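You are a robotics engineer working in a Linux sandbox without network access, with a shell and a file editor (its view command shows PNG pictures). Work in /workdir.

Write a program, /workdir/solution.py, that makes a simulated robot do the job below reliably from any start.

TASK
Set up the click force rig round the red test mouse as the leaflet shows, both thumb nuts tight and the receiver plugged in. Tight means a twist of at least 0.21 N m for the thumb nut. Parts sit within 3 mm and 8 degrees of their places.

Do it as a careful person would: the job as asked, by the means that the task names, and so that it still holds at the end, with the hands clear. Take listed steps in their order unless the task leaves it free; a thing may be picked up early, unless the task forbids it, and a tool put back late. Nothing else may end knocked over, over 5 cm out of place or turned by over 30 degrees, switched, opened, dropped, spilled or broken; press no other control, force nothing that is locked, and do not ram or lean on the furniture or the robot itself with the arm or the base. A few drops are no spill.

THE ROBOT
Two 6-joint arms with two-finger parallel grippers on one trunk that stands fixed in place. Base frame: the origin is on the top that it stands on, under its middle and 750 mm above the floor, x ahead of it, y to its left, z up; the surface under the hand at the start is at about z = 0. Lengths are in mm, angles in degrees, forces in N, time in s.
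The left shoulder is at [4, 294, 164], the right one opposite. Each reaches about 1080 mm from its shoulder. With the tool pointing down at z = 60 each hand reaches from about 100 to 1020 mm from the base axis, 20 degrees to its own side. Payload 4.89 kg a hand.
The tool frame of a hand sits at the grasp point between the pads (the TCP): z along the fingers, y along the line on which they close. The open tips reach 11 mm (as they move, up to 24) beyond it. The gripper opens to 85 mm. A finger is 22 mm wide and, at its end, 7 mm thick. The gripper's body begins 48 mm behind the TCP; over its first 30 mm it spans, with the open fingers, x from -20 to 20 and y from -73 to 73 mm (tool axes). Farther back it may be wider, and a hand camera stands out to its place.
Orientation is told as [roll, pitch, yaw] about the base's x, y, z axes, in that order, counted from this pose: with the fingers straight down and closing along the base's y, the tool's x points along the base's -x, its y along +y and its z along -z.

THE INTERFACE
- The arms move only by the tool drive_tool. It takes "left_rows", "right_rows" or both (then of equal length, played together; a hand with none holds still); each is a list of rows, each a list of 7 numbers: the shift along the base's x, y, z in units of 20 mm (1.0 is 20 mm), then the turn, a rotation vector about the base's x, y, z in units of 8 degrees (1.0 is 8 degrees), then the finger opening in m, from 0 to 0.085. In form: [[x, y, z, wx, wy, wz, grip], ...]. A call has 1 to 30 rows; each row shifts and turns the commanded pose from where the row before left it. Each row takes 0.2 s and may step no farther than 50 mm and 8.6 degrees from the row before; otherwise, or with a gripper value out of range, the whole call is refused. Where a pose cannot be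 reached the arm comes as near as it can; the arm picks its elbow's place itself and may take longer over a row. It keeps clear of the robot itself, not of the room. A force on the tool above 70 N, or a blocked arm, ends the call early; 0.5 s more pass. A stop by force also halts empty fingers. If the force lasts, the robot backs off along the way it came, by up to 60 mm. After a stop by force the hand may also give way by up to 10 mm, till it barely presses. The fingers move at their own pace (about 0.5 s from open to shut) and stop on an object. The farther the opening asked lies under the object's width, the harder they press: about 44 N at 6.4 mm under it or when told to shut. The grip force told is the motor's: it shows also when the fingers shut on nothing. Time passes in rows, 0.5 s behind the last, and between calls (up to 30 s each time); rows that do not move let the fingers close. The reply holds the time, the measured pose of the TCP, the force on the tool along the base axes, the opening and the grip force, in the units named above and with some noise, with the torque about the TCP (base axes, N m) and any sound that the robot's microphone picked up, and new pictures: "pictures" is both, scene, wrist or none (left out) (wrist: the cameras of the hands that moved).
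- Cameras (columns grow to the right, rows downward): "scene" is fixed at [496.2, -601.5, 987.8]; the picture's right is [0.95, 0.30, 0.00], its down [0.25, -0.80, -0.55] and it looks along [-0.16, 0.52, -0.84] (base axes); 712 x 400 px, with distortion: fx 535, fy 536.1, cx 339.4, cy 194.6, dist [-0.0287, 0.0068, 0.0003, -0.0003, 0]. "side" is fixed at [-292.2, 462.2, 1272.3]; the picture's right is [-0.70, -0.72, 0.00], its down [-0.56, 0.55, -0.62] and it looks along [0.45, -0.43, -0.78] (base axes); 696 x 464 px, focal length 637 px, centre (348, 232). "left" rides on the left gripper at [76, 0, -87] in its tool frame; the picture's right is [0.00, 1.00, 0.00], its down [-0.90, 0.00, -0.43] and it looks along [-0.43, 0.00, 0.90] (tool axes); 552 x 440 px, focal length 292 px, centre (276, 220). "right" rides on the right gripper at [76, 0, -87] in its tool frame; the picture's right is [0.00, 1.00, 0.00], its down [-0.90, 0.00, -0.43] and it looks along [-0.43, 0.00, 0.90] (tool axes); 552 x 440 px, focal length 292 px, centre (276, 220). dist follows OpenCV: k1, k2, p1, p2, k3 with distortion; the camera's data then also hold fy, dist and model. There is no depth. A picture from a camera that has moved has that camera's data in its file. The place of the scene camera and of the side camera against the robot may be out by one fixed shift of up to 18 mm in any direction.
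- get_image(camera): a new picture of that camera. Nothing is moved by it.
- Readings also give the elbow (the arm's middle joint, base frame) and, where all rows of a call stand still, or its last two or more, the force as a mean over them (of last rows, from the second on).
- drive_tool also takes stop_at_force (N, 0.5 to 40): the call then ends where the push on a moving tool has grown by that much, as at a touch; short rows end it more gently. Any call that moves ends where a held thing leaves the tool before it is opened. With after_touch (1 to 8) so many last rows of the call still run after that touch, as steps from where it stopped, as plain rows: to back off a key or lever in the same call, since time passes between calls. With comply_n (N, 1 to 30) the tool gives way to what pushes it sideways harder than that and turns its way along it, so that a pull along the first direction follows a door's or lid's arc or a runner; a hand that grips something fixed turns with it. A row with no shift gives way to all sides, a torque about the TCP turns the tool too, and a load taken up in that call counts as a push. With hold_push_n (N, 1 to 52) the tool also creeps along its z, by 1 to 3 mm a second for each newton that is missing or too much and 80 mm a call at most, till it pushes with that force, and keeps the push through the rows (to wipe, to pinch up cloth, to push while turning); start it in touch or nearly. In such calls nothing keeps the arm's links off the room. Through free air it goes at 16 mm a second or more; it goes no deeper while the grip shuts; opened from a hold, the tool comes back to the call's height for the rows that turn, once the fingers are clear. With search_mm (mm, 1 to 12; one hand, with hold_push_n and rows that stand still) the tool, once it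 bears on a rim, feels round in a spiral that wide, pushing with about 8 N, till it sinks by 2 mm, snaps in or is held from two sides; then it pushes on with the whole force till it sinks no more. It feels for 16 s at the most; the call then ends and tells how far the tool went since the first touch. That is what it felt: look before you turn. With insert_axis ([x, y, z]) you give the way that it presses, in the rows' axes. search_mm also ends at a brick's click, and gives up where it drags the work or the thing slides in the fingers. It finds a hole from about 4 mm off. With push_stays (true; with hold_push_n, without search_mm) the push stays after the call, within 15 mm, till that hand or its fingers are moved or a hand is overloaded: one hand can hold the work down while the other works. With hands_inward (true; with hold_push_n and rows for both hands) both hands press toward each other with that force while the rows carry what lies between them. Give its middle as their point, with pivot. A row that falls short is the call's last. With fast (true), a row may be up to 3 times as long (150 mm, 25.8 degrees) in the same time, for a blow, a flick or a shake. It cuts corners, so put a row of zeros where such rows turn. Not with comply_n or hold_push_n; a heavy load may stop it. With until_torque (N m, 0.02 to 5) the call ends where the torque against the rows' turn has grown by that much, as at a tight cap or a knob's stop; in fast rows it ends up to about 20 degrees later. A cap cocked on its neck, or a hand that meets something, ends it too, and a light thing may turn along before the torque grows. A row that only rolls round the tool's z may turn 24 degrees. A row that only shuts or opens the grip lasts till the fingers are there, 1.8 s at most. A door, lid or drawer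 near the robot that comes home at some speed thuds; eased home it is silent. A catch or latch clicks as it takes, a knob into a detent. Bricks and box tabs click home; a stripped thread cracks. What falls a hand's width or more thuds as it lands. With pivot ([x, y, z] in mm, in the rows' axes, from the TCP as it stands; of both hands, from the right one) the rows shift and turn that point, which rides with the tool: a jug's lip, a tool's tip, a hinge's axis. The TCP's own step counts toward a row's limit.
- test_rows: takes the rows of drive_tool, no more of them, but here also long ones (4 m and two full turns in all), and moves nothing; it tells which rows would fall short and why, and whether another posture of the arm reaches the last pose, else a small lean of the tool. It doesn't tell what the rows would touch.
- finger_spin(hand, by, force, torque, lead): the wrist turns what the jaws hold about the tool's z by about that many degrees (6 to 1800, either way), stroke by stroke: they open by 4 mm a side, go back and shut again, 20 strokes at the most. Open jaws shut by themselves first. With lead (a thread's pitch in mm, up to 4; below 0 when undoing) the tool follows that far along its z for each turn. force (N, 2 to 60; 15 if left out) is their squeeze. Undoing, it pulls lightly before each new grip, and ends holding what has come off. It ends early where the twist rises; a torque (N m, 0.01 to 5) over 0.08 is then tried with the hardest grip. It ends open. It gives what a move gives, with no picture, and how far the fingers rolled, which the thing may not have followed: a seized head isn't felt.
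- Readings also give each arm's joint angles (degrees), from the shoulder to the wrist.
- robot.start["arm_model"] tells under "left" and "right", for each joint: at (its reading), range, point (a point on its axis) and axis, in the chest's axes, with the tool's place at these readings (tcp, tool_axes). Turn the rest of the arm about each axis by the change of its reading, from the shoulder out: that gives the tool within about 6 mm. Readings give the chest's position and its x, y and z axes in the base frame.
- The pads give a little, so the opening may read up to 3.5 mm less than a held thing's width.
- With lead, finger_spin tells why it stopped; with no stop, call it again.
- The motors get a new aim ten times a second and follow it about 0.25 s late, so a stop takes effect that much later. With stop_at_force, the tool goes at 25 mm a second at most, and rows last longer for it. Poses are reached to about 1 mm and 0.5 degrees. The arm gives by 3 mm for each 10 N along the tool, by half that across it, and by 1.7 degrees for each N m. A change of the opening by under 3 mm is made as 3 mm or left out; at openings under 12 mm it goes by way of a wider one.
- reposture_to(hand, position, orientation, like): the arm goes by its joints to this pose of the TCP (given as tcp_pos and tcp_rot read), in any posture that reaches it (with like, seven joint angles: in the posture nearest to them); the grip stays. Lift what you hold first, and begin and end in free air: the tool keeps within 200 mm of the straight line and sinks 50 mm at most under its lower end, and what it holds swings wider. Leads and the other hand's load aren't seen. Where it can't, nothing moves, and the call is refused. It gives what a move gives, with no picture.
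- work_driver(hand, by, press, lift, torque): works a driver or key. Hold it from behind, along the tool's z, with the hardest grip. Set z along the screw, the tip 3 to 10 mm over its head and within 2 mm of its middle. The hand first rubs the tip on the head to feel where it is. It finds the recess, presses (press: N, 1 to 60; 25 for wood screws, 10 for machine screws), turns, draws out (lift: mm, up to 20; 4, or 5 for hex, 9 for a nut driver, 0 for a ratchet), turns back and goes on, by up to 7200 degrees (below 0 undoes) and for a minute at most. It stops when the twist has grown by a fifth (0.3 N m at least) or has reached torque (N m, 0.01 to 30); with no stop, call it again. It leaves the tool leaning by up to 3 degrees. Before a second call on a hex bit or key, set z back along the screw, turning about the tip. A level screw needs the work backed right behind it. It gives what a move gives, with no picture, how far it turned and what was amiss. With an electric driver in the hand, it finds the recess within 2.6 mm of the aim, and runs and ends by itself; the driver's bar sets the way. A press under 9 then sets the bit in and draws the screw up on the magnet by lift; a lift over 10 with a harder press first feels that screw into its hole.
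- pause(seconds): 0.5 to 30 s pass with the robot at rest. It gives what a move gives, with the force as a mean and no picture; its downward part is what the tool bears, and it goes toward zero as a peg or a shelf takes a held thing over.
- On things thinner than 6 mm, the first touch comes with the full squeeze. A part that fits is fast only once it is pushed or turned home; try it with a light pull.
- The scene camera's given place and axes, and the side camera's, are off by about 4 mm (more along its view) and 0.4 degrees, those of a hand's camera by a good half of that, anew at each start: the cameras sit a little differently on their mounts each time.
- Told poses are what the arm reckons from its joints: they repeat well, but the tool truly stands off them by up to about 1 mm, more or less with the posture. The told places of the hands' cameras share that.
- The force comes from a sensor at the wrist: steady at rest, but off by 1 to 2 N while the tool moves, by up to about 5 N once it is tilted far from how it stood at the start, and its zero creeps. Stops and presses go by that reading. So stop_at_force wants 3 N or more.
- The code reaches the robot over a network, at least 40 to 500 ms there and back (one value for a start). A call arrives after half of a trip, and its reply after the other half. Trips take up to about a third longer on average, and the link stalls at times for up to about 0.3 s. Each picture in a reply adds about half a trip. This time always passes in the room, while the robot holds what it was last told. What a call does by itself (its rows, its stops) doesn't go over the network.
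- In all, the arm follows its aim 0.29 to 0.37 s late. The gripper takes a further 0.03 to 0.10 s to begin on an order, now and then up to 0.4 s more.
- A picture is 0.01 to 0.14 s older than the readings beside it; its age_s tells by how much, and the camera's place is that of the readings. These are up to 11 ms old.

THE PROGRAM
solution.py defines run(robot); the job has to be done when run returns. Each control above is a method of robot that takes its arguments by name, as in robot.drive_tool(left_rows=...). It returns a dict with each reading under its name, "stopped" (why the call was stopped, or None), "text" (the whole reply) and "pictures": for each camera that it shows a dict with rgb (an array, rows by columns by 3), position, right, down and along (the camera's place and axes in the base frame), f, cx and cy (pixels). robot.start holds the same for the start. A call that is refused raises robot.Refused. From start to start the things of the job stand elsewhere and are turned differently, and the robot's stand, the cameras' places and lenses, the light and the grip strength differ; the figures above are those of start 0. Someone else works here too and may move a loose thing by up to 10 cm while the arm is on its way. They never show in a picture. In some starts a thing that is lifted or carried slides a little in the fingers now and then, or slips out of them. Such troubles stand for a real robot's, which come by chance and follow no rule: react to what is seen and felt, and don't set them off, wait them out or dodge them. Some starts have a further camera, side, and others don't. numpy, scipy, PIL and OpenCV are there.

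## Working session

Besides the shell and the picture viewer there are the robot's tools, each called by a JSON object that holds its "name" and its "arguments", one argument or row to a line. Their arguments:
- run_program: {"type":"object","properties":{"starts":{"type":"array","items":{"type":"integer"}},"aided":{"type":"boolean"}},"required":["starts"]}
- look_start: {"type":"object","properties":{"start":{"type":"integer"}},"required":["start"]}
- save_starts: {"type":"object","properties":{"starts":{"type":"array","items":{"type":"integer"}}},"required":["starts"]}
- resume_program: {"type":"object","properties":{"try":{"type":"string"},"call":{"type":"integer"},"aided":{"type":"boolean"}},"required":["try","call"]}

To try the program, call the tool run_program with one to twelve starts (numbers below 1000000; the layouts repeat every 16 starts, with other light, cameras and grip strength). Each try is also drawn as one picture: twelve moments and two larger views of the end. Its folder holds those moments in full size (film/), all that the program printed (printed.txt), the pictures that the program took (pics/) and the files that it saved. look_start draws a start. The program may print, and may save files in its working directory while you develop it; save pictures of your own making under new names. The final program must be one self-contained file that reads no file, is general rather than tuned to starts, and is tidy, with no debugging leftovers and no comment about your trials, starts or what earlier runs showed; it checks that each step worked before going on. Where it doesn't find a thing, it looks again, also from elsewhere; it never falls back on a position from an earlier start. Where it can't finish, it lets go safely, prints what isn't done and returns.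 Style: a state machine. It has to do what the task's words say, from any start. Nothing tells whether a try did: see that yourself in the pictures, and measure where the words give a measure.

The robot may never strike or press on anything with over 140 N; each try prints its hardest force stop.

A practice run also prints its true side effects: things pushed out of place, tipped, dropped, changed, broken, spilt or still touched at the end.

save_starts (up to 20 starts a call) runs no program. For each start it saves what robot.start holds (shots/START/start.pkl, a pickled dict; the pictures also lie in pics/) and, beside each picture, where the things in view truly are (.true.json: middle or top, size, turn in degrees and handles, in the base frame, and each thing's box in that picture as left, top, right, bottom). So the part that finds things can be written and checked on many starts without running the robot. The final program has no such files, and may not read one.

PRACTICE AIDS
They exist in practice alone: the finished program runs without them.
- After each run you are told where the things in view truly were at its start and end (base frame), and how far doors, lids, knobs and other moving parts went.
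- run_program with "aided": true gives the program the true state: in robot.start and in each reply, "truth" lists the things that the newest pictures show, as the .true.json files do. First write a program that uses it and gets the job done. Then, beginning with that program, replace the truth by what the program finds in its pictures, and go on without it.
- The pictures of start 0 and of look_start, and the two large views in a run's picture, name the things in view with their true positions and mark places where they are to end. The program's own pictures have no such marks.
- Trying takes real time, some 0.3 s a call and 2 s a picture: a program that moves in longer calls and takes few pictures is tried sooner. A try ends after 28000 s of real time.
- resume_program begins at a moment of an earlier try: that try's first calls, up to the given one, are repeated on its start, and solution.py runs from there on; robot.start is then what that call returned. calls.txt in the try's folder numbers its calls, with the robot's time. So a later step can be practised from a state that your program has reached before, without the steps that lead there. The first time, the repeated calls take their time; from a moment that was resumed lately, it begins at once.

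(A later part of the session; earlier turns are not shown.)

```bash
cd /workdir && cat src/30_shapes.py src/40_vision.py
```

```text
# ---------------------------------------------------------------------------- shapes of the things

# For each paint, the direction in RGB in which it stands out from what lies round it.
CONTRAST = {
    "white": (0.33, 0.33, 0.33), "steel": (0.33, 0.33, 0.33), "black": (-0.33, -0.33, -0.33),
    "slate": (-0.9, -0.3, 0.4), "hole": (-0.33, -0.33, -0.33), "red": (0.6, -0.4, -0.2),
    "orange": (0.5, 0.0, -0.5), "brass": (0.4, 0.2, -0.6), "blue": (-0.6, 0.0, 0.5), "wheel": (-0.6, 0.4, 0.2),
}


class Piece:
    """A convex solid in one paint; one with no paint only hides and obstructs."""

    def __init__(self, paint, points):
        hull = ConvexHull(points)
        self.paint, self.points = paint, np.asarray(points, float)[hull.vertices]
        self.planes = np.unique(hull.equations.round(4), axis=0)
        self.centre = (self.points.min(0) + self.points.max(0)) / 2
        self.radius = np.linalg.norm(self.points - self.centre, axis=1).max()

    def entry(self, eye, points):
        """Where each ray from the eye enters the solid: 1 at its point, infinite for a miss."""
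        rays, entry = points - eye, np.full(len(points), np.inf)
        to_centre = self.centre - eye
        near = to_centre @ to_centre - (unit(rays) @ to_centre) ** 2 < self.radius ** 2
        if near.any():
            slope = rays[near] @ self.planes[:, :3].T
            share = -(self.planes[:, :3] @ eye + self.planes[:, 3]) / np.where(slope == 0, 1e-9, slope)
            enter, leave = np.where(slope < 0, share, 0).max(1), np.where(slope >= 0, share, np.inf).min(1)
            entry[near] = np.where(enter < leave, enter, np.inf)
        return entry

    def skin(self):
        """Points that cover the surface."""
        low, high = self.points.min(0), self.points.max(0)
        pitch = np.clip(self.radius / 12, 1.5, 6.0)
        ticks = [np.linspace(a, b, int((b - a) / pitch) + 2) for a, b in zip(low, high)]
        grid = np.stack(np.meshgrid(*ticks), axis=-1).reshape(-1, 3)
        heights = grid @ self.planes[:, :3].T + self.planes[:, 3]
        height, face = heights.max(1), heights.argmax(1)
        shell = (height < 0.01) & (height > -0.9 * pitch)
        return np.vstack([self.points[::3], (grid - height[:, None] * self.planes[face, :3])[shell]])


class Shape:
    """Convex pieces, and flat marks on them: each a paint, an outline and the way that it faces."""

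    def __init__(self, pieces, marks=()):
        self.pieces, self.marks = pieces, marks
        self.points = np.vstack([piece.points for piece in pieces])
        self.skin = np.vstack([piece.skin() for piece in pieces])
        self.centre = (self.points.min(0) + self.points.max(0)) / 2
        self.radius = np.linalg.norm(self.points - self.centre, axis=1).max()
        self.height = self.points[:, 2].max()
        self.boxes = np.array([[piece.points.min(0), piece.points.max(0)] for piece in pieces])


def lathed(paint, profile, centre=(0.0, 0.0)):
    return Piece(paint, np.vstack([circle(radius, z, centre) for z, radius in profile]))


def block(paint, half_x, half_y, bottom, top, centre=(0.0, 0.0)):
    return Piece(paint, np.vstack([rectangle(half_x, half_y, z, centre) for z in (bottom, top)]))


def hole(radius, z, centre=(0.0, 0.0)):
    return "hole", circle(radius, z, centre), Z


def bore(radius, top, centre=(0.0, 0.0)):
    return [hole(radius, top, centre), ("hole", circle(radius, 0.0, centre), -Z)]


def mouse_layers(layers):
    """Rounded outlines, each given by its height, rear, front and half width."""
    along, across = circle(1.0, count=48)[:, :2].T
    along, across = np.sign(along) * np.abs(along) ** 0.68, np.sign(across) * np.abs(across) ** 0.68
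    across *= 1 - 0.024 * along
    return np.vstack([np.c_[(front + rear + along * (front - rear)) / 2, across * half, np.full(48, z)]
                      for z, rear, front, half in layers])


# The rig's frame lies on the table under the middle of the plate, x toward the posts.
PLATE_TOP, POST_TOP, SOCKET_TOP = 14.0, 79.0, 32.0
PIN_HOLES = [(41.45, 26.42), (41.45, -26.42), (-47.8, 27.87), (-47.8, -27.87)]
POSTS = [(25.0, 78.0), (25.0, -78.0)]
GUIDES = [(25.0, 14.5), (25.0, -14.5)]
SOCKET = (-38.0, -78.0)
LETTERING = [rectangle(7, 45, PLATE_TOP, (-71, 25)), rectangle(7, 14, SOCKET_TOP, (-54, -78))]
BENCH_DEPTH = 205.0  # how far the bench is free behind the leaflet's lower edge
HOLDER_FLOOR = 9.0
RACK_TOP = 20.0
RACK_HOLES = [(x, y) for x in (24.0, -22.0) for y in (60.0, 20.0, -20.0, -60.0)]

SHAPES = {
    "plate": Shape([block("slate", 80, 110, 0, PLATE_TOP), block("black", 18, 23, PLATE_TOP, SOCKET_TOP, (-43, -78))]
                   + [lathed(None, [(PLATE_TOP, 4), (66, 4)], at) for at in POSTS]
                   + [lathed("steel", [(66, 4), (76, 4), (POST_TOP, 3)], at) for at in POSTS]
                   + [lathed("white", [(PLATE_TOP, 4), (PLATE_TOP + 0.4, 4)], at) for at in rectangle(70, 100, 0)],
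                   [hole(4.2, PLATE_TOP, at) for at in PIN_HOLES]
                   + [("hole", rectangle(2.5, 6.25, SOCKET_TOP, SOCKET), Z)]),
    "rack": Shape([block("black", 45, 85, 0, RACK_TOP)],
                  [hole(radius, RACK_TOP, at) for at, radius in zip(RACK_HOLES, (6.25, 6.25, 3.2, 3.2) + (4.3,) * 4)]),
    "holder": Shape([block("black", 20, 25, 0, 20)]),
    "leaflet": Shape([Piece("white", apply(shift(0, 0, 4) @ turn(Y, -60.3), box_corners((0, -210, -3), (302, 210, 0)))),
                      Piece(None, np.vstack([rectangle(85, 100, 0, (95, 0)), rectangle(1, 100, 200, (125, 0))]))]),
    "mast": Shape([lathed(None, [(0, 47), (85, 47)]), block(None, 84, 30, 85, 109, (-4, 0))]),
    "pin": Shape([lathed("steel", [(0, 2.8), (1.2, 3.9), (9, 3.9)]), lathed("white", [(9, 6), (23, 6), (28.5, 3.4)])]),
    "spacer": Shape([lathed("black", [(0, 10), (40, 10)])], bore(4.4, 40)),
    "nut": Shape([lathed("black", [(0, 8), (3.4, 8)]), lathed("orange", [(3.4, 14.7), (15, 14.7)])], bore(4.2, 15)),
    "bush": Shape([lathed("white", [(0, 6), (11, 6)]), lathed("white", [(11, 9.5), (20, 9.5)])], bore(3.3, 20)),
    "weight": Shape([lathed("brass", [(0, 11), (18, 11)])], bore(3.3, 18)),
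    "plunger": Shape([lathed("black", [(0, 1), (1.5, 2.1), (5.5, 3)]), lathed("steel", [(5.5, 2.7), (40.2, 2.7)]),
                      lathed("steel", [(40.2, 8.9), (44.3, 8.9)]), lathed("steel", [(44.3, 2.6), (66, 2.6), (69, 1.4)])]),
    "bridge": Shape([block("blue", 95, 16, 0, 12)],
                    [rim for x, radius in ((78, 4.8), (-78, 4.8), (14.5, 6.25), (-14.5, 6.25))
                     for rim in bore(radius, 12, (x, 0))]),
    "receiver": Shape([block("steel", 2.25, 6, 0, 11), block("red", 3.75, 7.75, 11, 33.5)]),
    "mouse": Shape([Piece(None, mouse_layers([(0, -48, 48, 26), (6, -49, 49, 27)])),
                    Piece("red", mouse_layers([(6, -50, 50, 27.7), (12, -50.3, 50.3, 28), (18, -49.5, 48.8, 28.3),
                                               (24, -44.3, 38, 25.3), (29, -34.3, 18.6, 17), (32, -20, 0, 6)]))],
                   [("wheel", apply(shift(27.5, 0, 27.3) @ turn(Y, 14), rectangle(11.5, 4.5, 0)), Z)]),
}


@dataclass(eq=False)
class Hold:
    """A place where the pads can take a part, in the part's frame."""
    width: float
    band: tuple  # the stretch of the part's axis that should lie between the pads
    flat: float = 0.0  # half the length of the faces that the pads meet; 0 where the part is round
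    closing: tuple = (0, 1, 0)
    floors: tuple = ()  # each a direction, and how far along it from the part's end the pads have to stay
    penalty: float = 0.0  # holds that have one serve only to move the part to a better place

    @property
    def face(self):
        return np.array([(x, 0, z) for x in sorted({-self.flat, 0, self.flat}) for z in np.linspace(*self.band, 12)])


@dataclass
class Part:
    """What there is to know about a kind of part, apart from its shape."""
    count: int
    paint: str
    tilts: tuple  # at which it can rest on a level surface
    holds: list
    sunk: float  # the height on it that the pads have to stay above when it is seated
    symmetry: float = 0.0  # the turn about its axis that leaves it the same; 0 for any
    reversible: bool = False  # the same upside down


def by_the_ends(length):
    return Hold(length, (length / 2,) * 2, flat=1.5, closing=(0, 0, 1), penalty=3.0)


PARTS = {
    "mouse": Part(1, "red", (0,), [Hold(56, (10, 20), 10, way) for way in (Y, -Y)], 4, symmetry=360),
    "bridge": Part(1, "blue", (0,), [Hold(32, (2, 12), flat=10)], 1, symmetry=180, reversible=True),
    "receiver": Part(1, "red", (0, 90), [Hold(15.5, (17, 33), 3.5, way) for way in (Y, -Y)] + [by_the_ends(33.5)], 12,
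                     symmetry=360),
    "nut": Part(2, "orange", (0, 180, 90), [Hold(29.5, (4, 15))], 2),
    "weight": Part(2, "brass", (0, 90), [Hold(22, (4, 18)), by_the_ends(18)], 0, reversible=True),
    "spacer": Part(2, "black", (0, 90), [Hold(20, (23, 40)), by_the_ends(40)], 0, reversible=True),
    "pin": Part(4, "white", (0, 90), [Hold(12, (11, 23)), by_the_ends(28.5)], 10),
    "bush": Part(2, "white", (0, 180, 90, 70), [Hold(19, (11, 20)), by_the_ends(20)], 11),
    "plunger": Part(2, "white", (80.7,), [Hold(6, (46, 66), floors=((Z, 46.0),)),
                                          Hold(6, (18, 38), floors=((-Z, 30.5),), penalty=1.0), by_the_ends(69)], 44.3),
}


@dataclass(eq=False)
class Thing:
    kind: str
    pose: np.ndarray
    score: float = 1.0
    sharpness: float = 0.0
    failures: int = 0

    @property
    def shape(self):
        return SHAPES[self.kind]

    @property
    def centre(self):
        return apply(self.pose, self.shape.centre)

    @property
    def tilt(self):
        return float(np.degrees(np.arccos(np.clip(self.pose[2, 2], -1, 1))))


def resting_pose(kind, tilt, yaw, spot):
    """The pose of a part that rests with its middle over the spot."""
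    shape, pose = SHAPES[kind], turn(Z, yaw) @ turn(Y, tilt)
    return shift(np.subtract(spot, (*apply(pose, shape.centre)[:2], apply(pose, shape.points)[:, 2].min()))) @ pose


# ---------------------------------------------------------------------------- fitting shapes to pictures

@dataclass
class Camera:
    """What has been learnt about a hand's camera: how it sits off its told place, and its colour cast."""
    mount_error: np.ndarray = field(default_factory=lambda: np.zeros(6))
    offsets: list = field(default_factory=list)
    tints: list = field(default_factory=list)


class View:
    """A picture of a hand's camera, with the part of it that the robot leaves clear."""

    def __init__(self, picture, camera, tcp, gap, robot_balls=()):
        self.focal, self.middle = float(picture["f"]), np.array([picture["cx"], picture["cy"]]) - 0.5
        image = cv2.GaussianBlur(picture["rgb"].astype(np.float32), (0, 0), 0.6) + 6
        if len(camera.tints) < 5:
            camera.tints.append(np.median((image / image.mean(axis=2, keepdims=True))[:260:4, ::4], axis=(0, 1)))
        self.image = image / np.median(camera.tints, axis=0)
        told = shift(picture["position"])
        told[:3, :3] = Rotation.from_matrix(np.array([picture[key] for key in ("right", "down", "along")]).T).as_matrix()
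        camera.offsets.append((told @ inverse(CAMERA_MOUNT))[:3, 3] - tcp)
        self.tool = shift(-np.median(camera.offsets, axis=0)) @ told @ inverse(CAMERA_MOUNT)
        self.gap, self.robot_balls = gap, robot_balls
        self.place(camera.mount_error)
        self.mask_robot()

    def place(self, mount_error):
        """Sets the camera's pose, in the frame of the arm's own readings."""
        self.pose = self.tool @ CAMERA_MOUNT @ shift(mount_error[:3]) @ turn(mount_error[3:])
        self.eye = self.pose[:3, 3]

    def mask_robot(self):
        clear = np.ones(self.image.shape[:2], np.uint8)
        for low, high in hand_boxes(self.gap)[:-2]:
            self.fill(clear, apply(self.tool, box_corners(np.maximum(low, (-99, -99, -100)), high)), 0)
        for *centre, radius in self.robot_balls:
            if self.depth(centre) > radius + 20:
                across = np.linalg.svd([centre - self.eye])[2][1:]
                self.fill(clear, centre + circle(1.15 * radius, count=12)[:, :2] @ across, 0)
        self.clear = cv2.erode(clear, np.ones((3, 3), np.uint8), borderValue=0)

    def depth(self, points):
        return (np.asarray(points) - self.eye) @ self.pose[:3, 2]

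    def scale(self, point):
        """Pixels for each mm at the point."""
        return self.focal / max(self.depth(point), 20.0)

    def project(self, points):
        local = (np.asarray(points) - self.eye) @ self.pose[:3, :3]
        return local[..., :2] / np.maximum(local[..., 2:], 5.0) * self.focal + self.middle

    def on_level(self, pixels, z):
        """Where the pixels' rays meet a level plane."""
        flat = (np.asarray(pixels, float) - self.middle) / self.focal
        rays = flat @ self.pose[:3, :2].T + self.pose[:3, 2]
        return self.eye + rays * (z - self.eye[2]) / np.minimum(rays[..., 2:], -1e-3)

    def shows(self, pixels):
        rows, columns = self.clear.shape
        at = np.clip(np.round(pixels), 0, (columns - 1, rows - 1)).astype(int)
        return self.clear[at[..., 1], at[..., 0]] > 0

    def overlooks(self, point, radius=0.0):
        """Whether the place lies in the picture, near and steeply enough under the camera to be made out."""
        ray, reach = np.subtract(point, self.eye), self.middle + radius * self.scale(point)
        return np.linalg.norm(ray) < min(520, -1.6 * ray[2]) and (np.abs(self.project(point) - self.middle) < reach).all()

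    def covers(self, things, pixel):
        return hidden(self.eye, self.on_level([pixel], -50.0), things)[0]

    def fill(self, canvas, points, value):
        hull = cv2.convexHull(np.round(self.project(points)).astype(np.int32))
        cv2.fillConvexPoly(canvas, hull, value)

    def cover(self, solids, margin=0):
        """The pixels that these convex solids, each given by its points, take up."""
        canvas = np.zeros_like(self.clear)
        for points in solids:
            self.fill(canvas, points, 1)
        return (cv2.dilate(canvas, np.ones((2 * margin + 1,) * 2, np.uint8)) if margin else canvas).view(bool)

    def silhouette(self, things, margin=0):
        return self.cover([apply(thing.pose, piece.points) for thing in things for piece in thing.shape.pieces], margin)

    def painted_share(self, thing):
        """How much of a part's visible silhouette shows its paint."""
        shown = self.paints[PARTS[thing.kind].paint][self.silhouette([thing]) & self.clear.view(bool)]
        return np.count_nonzero(shown) / (len(shown) + 1)

    def sample(self, pixels):
        return cv2.remap(self.image, pixels.astype(np.float32), None, cv2.INTER_CUBIC, borderMode=cv2.BORDER_REPLICATE)

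    def paints(self):
        """For each paint, how strongly (0 to 3) each pixel shows it."""
        hue, saturation, _ = cv2.split(cv2.cvtColor(self.image.astype(np.float32) / 255, cv2.COLOR_RGB2HSV))
        light = np.log(self.image.mean(axis=2))
        window = np.ones((int(36 * self.focal / (self.eye[2] - 20)) | 1,) * 2, np.uint8)
        grey, vivid = saturation < 0.3, np.digitize(saturation, (0.38,))
        maps = {"white": grey * np.digitize(cv2.morphologyEx(light, cv2.MORPH_TOPHAT, window), (0.22, 0.45, 0.8)),
                "black": grey * np.digitize(cv2.morphologyEx(light, cv2.MORPH_BLACKHAT, window), (0.3, 0.6, 1.0))}
        for paint, middle, spread in (("red", -3, 13), ("orange", 20, 10), ("brass", 45, 15), ("blue", 218, 20)):
            maps[paint] = (np.abs(wrapped(hue - middle)) < spread) * (saturation > 0.48 if paint == "blue" else vivid)
        return {paint: (strength * self.clear).astype(np.uint8) for paint, strength in maps.items()}


def in_line(eye, thing, other, margin):
    """Whether the other thing may hide some of the thing from the eye."""
    sight, offset = thing.centre - eye, other.centre - eye
    share = np.clip(offset @ sight / (sight @ sight), 0, 1)
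    return np.linalg.norm(offset - share * sight) < other.shape.radius + thing.shape.radius + margin


def hidden(eye, points, things):
    covered = np.zeros(len(points), bool)
    directions = unit(points - eye)
    for thing in things:
        to_centre = thing.centre - eye
        if (to_centre @ to_centre - (directions @ to_centre) ** 2 < thing.shape.radius ** 2).any():
            back = inverse(thing.pose)
            for piece in thing.shape.pieces:
                covered |= piece.entry(apply(back, eye), apply(back, points)) < 0.985
    return covered


def along_loop(points, pixels):
    """Points a few pixels apart on a closed outline, and its outward normals in the picture."""
    sides = np.roll(pixels, -1, axis=0) - pixels
    lengths = np.linalg.norm(sides, axis=1) + 1e-9
    ends = np.cumsum(lengths)
    count = int(np.clip(min(ends[-1] / 2, 70 + ends[-1] / 10), 8, 500))
    marks = (np.arange(count) + 0.5) * ends[-1] / count
    side = np.searchsorted(ends, marks)
    share = (1 - (ends[side] - marks) / lengths[side])[:, None]
    normals = unit(sides[side, ::-1] * (1, -1))
    normals *= np.sign((normals * (pixels[side] - pixels.mean(0))).sum(1, keepdims=True))
    return points[side] * (1 - share) + points[(side + 1) % len(points)] * share, normals


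class Outline:
    """The edges that a thing should show in a view, and the edges that the picture has near them."""
    PITCH = 0.5

    def __init__(self, thing, view, others=(), within=None):
        eye = apply(inverse(thing.pose), view.eye)
        loops = [(None, paint, rim) for paint, rim, facing in thing.shape.marks if unit(eye - rim[0]) @ facing > 0.3]
        for piece in thing.shape.pieces:
            if piece.paint:
                pixels = view.project(apply(thing.pose, piece.points)).astype(np.float32)
                loops.append((piece, piece.paint, piece.points[cv2.convexHull(pixels, returnPoints=False).ravel()]))
        points, normals, paints = [], [], []
        shaded = np.linalg.norm(thing.centre - view.tool[:3, 3]) < 45
        for owner, paint, loop in loops:
            spots, outward = along_loop(loop, view.project(apply(thing.pose, loop)))
            seen = np.ones(len(spots), bool)
            for piece in thing.shape.pieces:
                if piece is not owner:
                    seen &= piece.entry(eye, spots) > (9.0 if piece.paint == paint else 0.995)
            points.append(spots[seen])
            normals.append(outward[seen])
            paints += ["steel" if shaded and paint == "white" else paint] * int(seen.sum())
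        points = apply(thing.pose, np.vstack(points))
        seen = view.shows(view.project(points))
        seen[seen] = ~hidden(view.eye, points[seen], others)
        if within is not None:
            seen &= np.linalg.norm(points - within[0], axis=1) < within[1]
        self.view, self.share = view, seen.mean()
        self.points, self.normals, self.paints = points[seen], np.vstack(normals)[seen], np.array(paints)[seen]
        self.pixels = view.project(self.points)

    def scan(self, span):
        """Offsets and strengths (0 to 1) of the picture's edges along each normal."""
        steps = np.arange(-int(span / self.PITCH) - 3, int(span / self.PITCH) + 4) * self.PITCH
        colours = self.view.sample(self.pixels[:, None] + steps[:, None] * self.normals[:, None])
        level = np.einsum("nsc,nc->ns", colours, np.array([CONTRAST[paint] for paint in self.paints]))
        drop = level[:, :-4] - level[:, 4:]
        drop = np.where((self.paints == "steel")[:, None], np.maximum(drop, -0.7 * drop), drop)
        before, peak, after = drop[:, :-2], drop[:, 1:-1], drop[:, 2:]
        is_edge = (peak > before) & (peak >= after) & (peak > 0)
        offsets = steps[3:-3] + is_edge * self.PITCH * (before - after) / np.minimum(2 * (before + after - 2 * peak), -1e-6)
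        contrast = peak / (colours[:, 3:-3].mean(axis=2) + 15)
        return offsets, is_edge * contrast ** 2 / (contrast ** 2 + 0.07 ** 2)

    def slopes(self, freedoms, pivot):
        """Pixels that each edge moves outward for a unit of each freedom."""
        moved = [self.points + free[:3] + np.cross(np.radians(free[3:]), self.points - pivot) for free in freedoms]
        return ((self.view.project(moved) - self.pixels) * self.normals).sum(axis=2).T


def sliding(*directions):
    return [np.r_[direction, 0, 0, 0] for direction in directions]


def turning(thing, *axes):
    """Turns of the size that move the thing's ends by 1 mm."""
    return [np.r_[0, 0, 0, np.degrees(axis / thing.shape.radius)] for axis in axes]


@dataclass
class Fit:
    pose: np.ndarray
    score: float = 0.0
    share: float = 0.0
    edges: int = 0


def best_shift(slopes, strengths, reach, scale):
    """The step on a grid that lays the outline on the most edges, and that grid's pitch in pixels."""
    count = int(min(np.ceil(reach * scale), {1: 30, 2: 14, 3: 7}.get(slopes.shape[1], 2)))
    grid = np.array(list(itertools.product(np.linspace(-reach, reach, 2 * count + 1), repeat=slopes.shape[1])))
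    pitch = max(reach * scale / count, 1.0)
    width = 0.8 * pitch / Outline.PITCH
    votes = np.minimum(cv2.GaussianBlur(strengths, (6 * int(width) + 7, 1), width) * width * 2.5, 1.0)
    columns = np.clip(np.round(grid @ slopes.T / Outline.PITCH).astype(int) + votes.shape[1] // 2, 0, votes.shape[1] - 1)
    tally = votes[np.arange(len(votes)), columns].mean(axis=1) - 0.02 * (grid ** 2).sum(axis=1) / reach ** 2
    return grid[tally.argmax()], pitch


def fit(thing, views, freedoms, reach, others=(), within=None, stiffness=0.3):
    """Moves the thing along the freedoms, by up to the reach, till its outline lies on the pictures' edges."""
    pose, freedoms = thing.pose, np.array(freedoms)
    others = [other for other in others if other is not thing and any(in_line(view.eye, thing, other, reach) for view in views)]
    for search in [reach, reach / 3, 0.0] if reach > 4 else [reach, 0.0]:
        trial = Thing(thing.kind, pose)
        outlines = [Outline(trial, view, others, within) for view in views]
        outlines = [outline for outline in outlines if len(outline.points) >= 6]
        if not outlines:
            return Fit(pose)
        scale = max(outline.view.scale(outline.points.mean(axis=0)) for outline in outlines)
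        scans = [outline.scan(1.8 * search * scale + 4) for outline in outlines]
        offsets, strengths = (np.vstack(parts) for parts in zip(*scans))
        slopes = np.vstack([outline.slopes(freedoms, trial.centre) for outline in outlines])
        step, slack = best_shift(slopes, strengths, search, scale) if search else (np.zeros(len(freedoms)), 1.0)
        for tolerance in np.geomspace(1.2 * slack, 0.55 + 0.12 * scale, 6):
            pull = strengths * np.exp(-0.5 * ((offsets - (slopes @ step)[:, None]) / tolerance) ** 2)
            weights, wanted = pull.max(axis=1), offsets[np.arange(len(pull)), pull.argmax(axis=1)]
            weighted = slopes.T * weights
            step = np.linalg.solve(weighted @ slopes + stiffness * np.eye(len(step)), weighted @ wanted)
        move = step @ freedoms
        pose = shift(trial.centre + move[:3]) @ turn(move[3:]) @ shift(-trial.centre) @ pose
    weights = (strengths * np.exp(-0.5 * ((offsets - (slopes @ step)[:, None]) / (0.45 + 0.27 * scale)) ** 2)).max(axis=1)
    telltale = np.isin(np.concatenate([outline.paints for outline in outlines]), ("hole", "wheel", "black"))
    score = 0.8 * weights.mean() + 0.2 * weights[telltale if telltale.sum() > 3 else slice(None)].mean()
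    return Fit(pose, float(score), max(outline.share for outline in outlines), len(weights))
```

```bash
cd /workdir && cat src/45_finding.py src/47_scene.py
```

```text
def calibrated_mount(plate, views, others):
    """How a hand's camera sits off its told place, from views of the plate at several rolls of the wrist."""
    found = []
    for view in views:
        pose = fit(plate, [view], sliding(X, Y, Z), 8, others).pose
        pose = fit(Thing("plate", pose), [view], sliding(X, Y, Z) + turning(plate, X, Y, Z), 0, others).pose
        outline = Outline(Thing("plate", pose), view, others)
        offsets, strengths = outline.scan(2)
        pull = strengths * np.exp(-offsets ** 2)
        edge = outline.pixels + outline.normals * offsets[np.arange(len(pull)), pull.argmax(axis=1), None]
        weights = pull.max(axis=1) * np.where(outline.paints == "hole", 1.0, 0.3)
        found.append((view, apply(inverse(pose), outline.points), edge, outline.normals * weights[:, None]))

    def plate_pose(values):
        return shift(values[6], values[7], 0) @ plate.pose @ turn(values[8:11])

    def misfit(values):
        rows = [values[:3] / 20, values[3:6] / 0.8, values[8:10] / 0.3]
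        for view, points, edge, normals in found:
            view.place(values[:6])
            rows.append(((view.project(apply(plate_pose(values), points)) - edge) * normals).sum(axis=1))
        return np.concatenate(rows)

    values = least_squares(misfit, np.zeros(11), loss="soft_l1", f_scale=0.3).x
    return values[:6], plate_pose(values), float(np.std(misfit(values)))


# ---------------------------------------------------------------------------- finding things

def dark_spots(view, z):
    """Where small dark spots would lie if they were holes at this level."""
    light = np.log(view.image.mean(axis=2))
    depth = cv2.morphologyEx(light, cv2.MORPH_BLACKHAT, np.ones((15, 15), np.uint8))
    _, _, stats, centres = cv2.connectedComponentsWithStats(((depth > 0.55) & (view.clear > 0)).astype(np.uint8))
    spots = view.on_level(centres[1:], z)
    sizes = stats[1:, 2:4].max(axis=1) / np.array([view.scale(spot) for spot in spots])
    return spots[(sizes > 4) & (sizes < 18)]


def find_by_holes(kind, holes, level, views):
    """The thing whose pattern of holes shows best in the views, or None."""
    holes, best = np.c_[holes, np.full(len(holes), level)], None
    for view in views:
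        spots, guesses = dark_spots(view, level), []
        for first, second in itertools.permutations(spots, 2):
            for a, b in itertools.combinations(holes, 2):
                if abs(np.linalg.norm(second - first) - np.linalg.norm(b - a)) < 2.5:
                    pose = upright(first, heading(second - first) - heading(b - a)) @ shift(-a)
                    matches = (np.linalg.norm(apply(pose, holes)[:, None] - spots, axis=2).min(axis=1) < 3.5).sum()
                    if matches >= max(3, len(holes) - 2) and all(np.abs(pose - other).max() > 1.5 for other in guesses):
                        guesses.append(pose)
        for pose in guesses:
            thing = Thing(kind, pose)
            found = fit(thing, [view], sliding(X, Y, Z) + turning(thing, Z), 2)
            score = found.score * min(1.0, found.share / 0.8)
            if best is None or score > best.score:
                best = Thing(kind, upright(found.pose[:3, 3] * (1, 1, 0), heading(found.pose[:3, 0])), score)
    return best if best and best.score > 0.35 else None


def find_leaflet(views):
    """The leaflet, from a bright corner whose long side is its lower edge, or None."""
    guesses = []
    for view in views:
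        light = view.image.min(axis=2)
        bright = ((light > 1.25 * np.median(light[view.clear > 0])) & (view.clear > 0)).astype(np.uint8)
        bright = cv2.morphologyEx(bright, cv2.MORPH_CLOSE, np.ones((7, 7), np.uint8))
        for contour in cv2.findContours(bright, cv2.RETR_EXTERNAL, cv2.CHAIN_APPROX_SIMPLE)[0]:
            corners = view.on_level(cv2.approxPolyDP(contour, 2.5, True)[:, 0], 3.0)
            for start, end in zip(corners, np.roll(corners, -1, axis=0)):
                yaw = wrapped(heading(end - start) + 90)
                if 60 < np.linalg.norm(end - start) < 440 and abs(yaw) < 45:
                    for pose in (upright(start * (1, 1, 0), yaw) @ shift(0, -210, 0),
                                 upright(end * (1, 1, 0), yaw) @ shift(0, 210, 0)):
                        thing = Thing("leaflet", pose)
                        face = view.silhouette([thing]) & (view.clear > 0)
                        inks = sum(view.paints[paint][face].sum() for paint in ("red", "orange", "brass", "blue"))
                        if inks > 60 and bright[face].mean() > 0.4:
                            guesses.append(thing)
    fits = [fit(thing, views, sliding(X, Y) + turning(thing, Z), 6) for thing in guesses]
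    best = max(fits, key=lambda found: found.score ** 2 * found.edges, default=None)
    return Thing("leaflet", best.pose, best.score) if best and best.score > 0.25 else None


class Patch:
    """A patch of one paint in a view: its outline, and its middle, length and heading on the table."""

    def __init__(self, view, contour):
        self.view, self.hull = view, cv2.convexHull(contour).astype(np.float32)
        (x, y), sides, yaw = cv2.minAreaRect(view.on_level(self.hull[:, 0], 12.0)[:, :2].astype(np.float32))
        self.spot, self.width, self.length = np.array([x, y, 12.0]), min(sides), max(sides)
        self.middle, self.yaw = view.project(self.spot), yaw + 90 * (sides[1] > sides[0])

    def likeness(self, hull):
        """How well it matches another convex outline: their common area over their joint area."""
        common = cv2.intersectConvexConvex(self.hull, hull)[0]
        return common / (cv2.contourArea(self.hull) + cv2.contourArea(hull) - common + 1e-6)

    def likeness_to(self, thing):
        return self.likeness(cv2.convexHull(self.view.project(apply(thing.pose, thing.shape.points)).astype(np.float32)))


def level_freedoms(thing):
    """The ways in which a thing at rest on a level surface can be out of place."""
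    is_round = thing.kind in PARTS and not PARTS[thing.kind].symmetry and abs(thing.pose[2, 2]) > 0.999
    return sliding(X, Y) + ([] if is_round else turning(thing, Z))


def overlap(first, second):
    """How deep two things would lie in each other."""
    if np.linalg.norm(first.centre - second.centre) > first.shape.radius + second.shape.radius:
        return 0.0
    small, large = sorted((first, second), key=lambda thing: thing.shape.radius)
    points = apply(inverse(large.pose) @ small.pose, np.vstack([small.shape.skin] + [piece.centre for piece in small.shape.pieces]))
    return max(-(points @ piece.planes[:, :3].T + piece.planes[:, 3]).max(axis=1).min() for piece in large.shape.pieces)


def holder_under(thing):
    """The holder, in a list, where the thing is the receiver standing in it."""
    stands = thing.kind == "receiver" and thing.tilt < 1 and abs(thing.pose[2, 3] - HOLDER_FLOOR) < 1
    return [Thing("holder", raised(thing.pose, -HOLDER_FLOOR))] if stands else []


class Scene:
    """Where everything is: the fittings of the workplace, the loose parts and the parts built into the rig."""
    CREDIBLE, CERTAIN = 0.4, 0.64

    def __init__(self):
        self.fittings = {"mast": Thing("mast", np.eye(4))}
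        self.loose, self.built = [], []
        self.work_radius = 540.0

    @property
    def things(self):
        return [*self.fittings.values(), *self.built, *self.loose]

    def ground(self, point):
        """The height of the level surface under the point."""
        for kind in ("plate", "rack", "holder"):
            if kind in self.fittings:
                low, high = SHAPES[kind].boxes[0]
                local = apply(inverse(self.fittings[kind].pose), point)
                if (low < local)[:2].all() and (local < high)[:2].all():
                    return float(high[2])
        return 0.0

    def is_possible(self, thing):
        """Whether a part can rest like this: not on a brink, and not inside something else."""
        if holder_under(thing):
            return True
        return (len({self.ground(spot) for spot in thing.centre + circle(4, count=4)}) == 1
                and all(overlap(thing, other) < 2 for other in [*self.fittings.values(), *self.built]))

    def guesses(self, paint, patch):
        """The parts, each in every way that it can rest, that a patch of paint might be."""
        for kind, part in PARTS.items():
            if part.paint != paint or not 0.2 < patch.length / (2 * SHAPES[kind].radius) < 1.5:
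                continue
            for tilt, level in itertools.product(part.tilts, (0.0, PLATE_TOP, RACK_TOP)):
                in_holder = kind == "receiver" and tilt == 0
                height = apply(resting_pose(kind, tilt, 0, (0, 0, level + HOLDER_FLOOR * in_holder)), SHAPES[kind].centre)[2]
                x, y, _ = patch.view.on_level(patch.middle, height)
                if level != (0.0 if in_holder else self.ground((x, y, 0))):
                    continue
                if in_holder:
                    yaws = range(-75, 90, 30)
                elif not part.symmetry and tilt % 180 == 0:
                    yaws = [0]
                else:
                    halved = part.reversible or (part.symmetry == 180 and tilt == 0)
                    turns = np.arange(0, 180 if halved else 360, 180 if SHAPES[kind].radius > 30 else 45)
                    yaws = patch.yaw + turns
                for angle in yaws:
                    yield Thing(kind, resting_pose(kind, tilt, angle, (x, y, level + HOLDER_FLOOR * in_holder)))

    def weigh(self, thing, views, reach, others):
        """The thing fitted to its best views, scored by its edges and its paint; None where they show too little."""
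        results = []
        for view in sorted(views, key=lambda view: np.linalg.norm(view.eye - thing.centre)):
            if len(results) < 3 and view.overlooks(thing.centre, thing.shape.radius):
                found = fit(thing, [view], level_freedoms(thing), reach, others + holder_under(thing))
                result = Thing(thing.kind, found.pose, found.score * min(1.0, 0.5 + found.share / 1.6),
                               found.share ** 2 * view.scale(thing.centre), thing.failures)
                if found.share > 0.4:
                    result.score *= min(1.0, view.painted_share(result) / 0.3) if thing.kind in PARTS else 1.0
                    results.append(result)
        if not results:
            return None
        best = max(results, key=lambda result: result.sharpness * result.score)
        best.score = np.average([result.score for result in results], weights=[result.sharpness for result in results])
        return best

    def patches(self, view, paint):
        """The patches of a paint in the work area that are not on the rig's or the workplace's own surfaces."""
        plate = self.fittings["plate"]
        alike = ("leaflet", "mast") if paint == "black" else ("leaflet",)
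        ignored = view.silhouette([thing for thing in self.fittings.values() if thing.kind in alike]
                                  + [thing for thing in self.built if PARTS[thing.kind].paint == paint], margin=2)
        if paint == "white":
            bright = [piece.points for piece in plate.shape.pieces[2:]] + LETTERING
            ignored |= view.cover([apply(plate.pose, points) for points in bright], margin=2)
        patches = []
        for strength in range(1, int(view.paints[paint].max()) + 1):
            mask = ((view.paints[paint] >= strength) & ~ignored).astype(np.uint8)
            mask = cv2.morphologyEx(mask, cv2.MORPH_CLOSE, np.ones((3, 3), np.uint8))
            for contour in cv2.findContours(mask, cv2.RETR_EXTERNAL, cv2.CHAIN_APPROX_SIMPLE)[0]:
                if cv2.contourArea(contour) > 10:
                    patch = Patch(view, contour)
                    if (view.overlooks(patch.spot) and np.linalg.norm(patch.spot - plate.centre) < self.work_radius
                            and patch.width > 3 and all(patch.likeness(other.hull) < 0.7 for other in patches)):
                        patches.append(patch)
        return patches

    def discover(self, views, known):
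        """Parts that account for the patches of paint that nothing known accounts for."""
        found, standing = [], [*self.fittings.values(), *self.built]
        for paint, view in itertools.product(dict.fromkeys(part.paint for part in PARTS.values()), views):
            for patch in self.patches(view, paint):
                sure = [thing for thing in known + found if thing.score > self.CERTAIN
                        and (PARTS[thing.kind].paint == paint or paint in ("white", "black"))]
                if view.covers(sure, patch.middle):
                    continue
                guesses = {guess: patch.likeness_to(guess) + 0.1 * (guess.tilt % 180 < 1)
                           for guess in self.guesses(paint, patch)}
                options = []
                for guess in sorted(guesses, key=guesses.get, reverse=True)[:14]:
                    if guesses[guess] < 0.33 or (options and options[-1].score > 0.85):
                        break
                    option = self.weigh(guess, [view], np.clip(guess.shape.radius / 5, 4, 12), standing)
                    if option and option.score > self.CREDIBLE:
                        options.append(option)
                for option in sorted(options, key=lambda thing: -thing.score)[:3]:
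                    option = self.weigh(option, views, 3, standing + [thing for thing in sure if overlap(thing, option) < 2])
                    if option and self.is_possible(option):
                        found.append(option)
        return found

    def update(self, views):
        """Brings the loose things up to date with what the views show."""
        rack = self.fittings.get("rack")
        again = rack and self.weigh(rack, views, 4, self.things)
        if rack is None or (again and again.score < 0.3):
            rack = find_by_holes("rack", RACK_HOLES, RACK_TOP, views) or rack
        if rack:
            self.fittings["rack"] = rack

        unseen, seen = [], []
        for thing in self.loose:
            again = self.weigh(thing, views, 4, self.things)
            if again is None or (again.sharpness < 0.55 and again.score < thing.score):
                unseen.append(thing)
            else:
                seen.append(again)
        ranked = sorted(seen + unseen + self.discover(views, seen), key=lambda thing: -thing.score)
        self.loose = []
        for thing in ranked:
            surplus = sum(other.kind == thing.kind for other in self.loose + self.built) >= PARTS[thing.kind].count
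            if thing.score > (self.CERTAIN if surplus else self.CREDIBLE) \
                    and all(overlap(thing, other) < 2 for other in self.loose):
                self.loose.append(thing)
        for thing in reversed(self.loose):
            for holder in holder_under(thing):
                self.fittings["holder"] = self.weigh(holder, views, 6, [thing]) or holder

    def nearest(self, thing, within):
        """The loose part of the same kind that is now about where the thing was, or None."""
        apart = {other: np.linalg.norm(other.centre - thing.centre) for other in self.loose if other.kind == thing.kind}
        return min((other for other in apart if apart[other] < within), key=apart.get, default=None)
```

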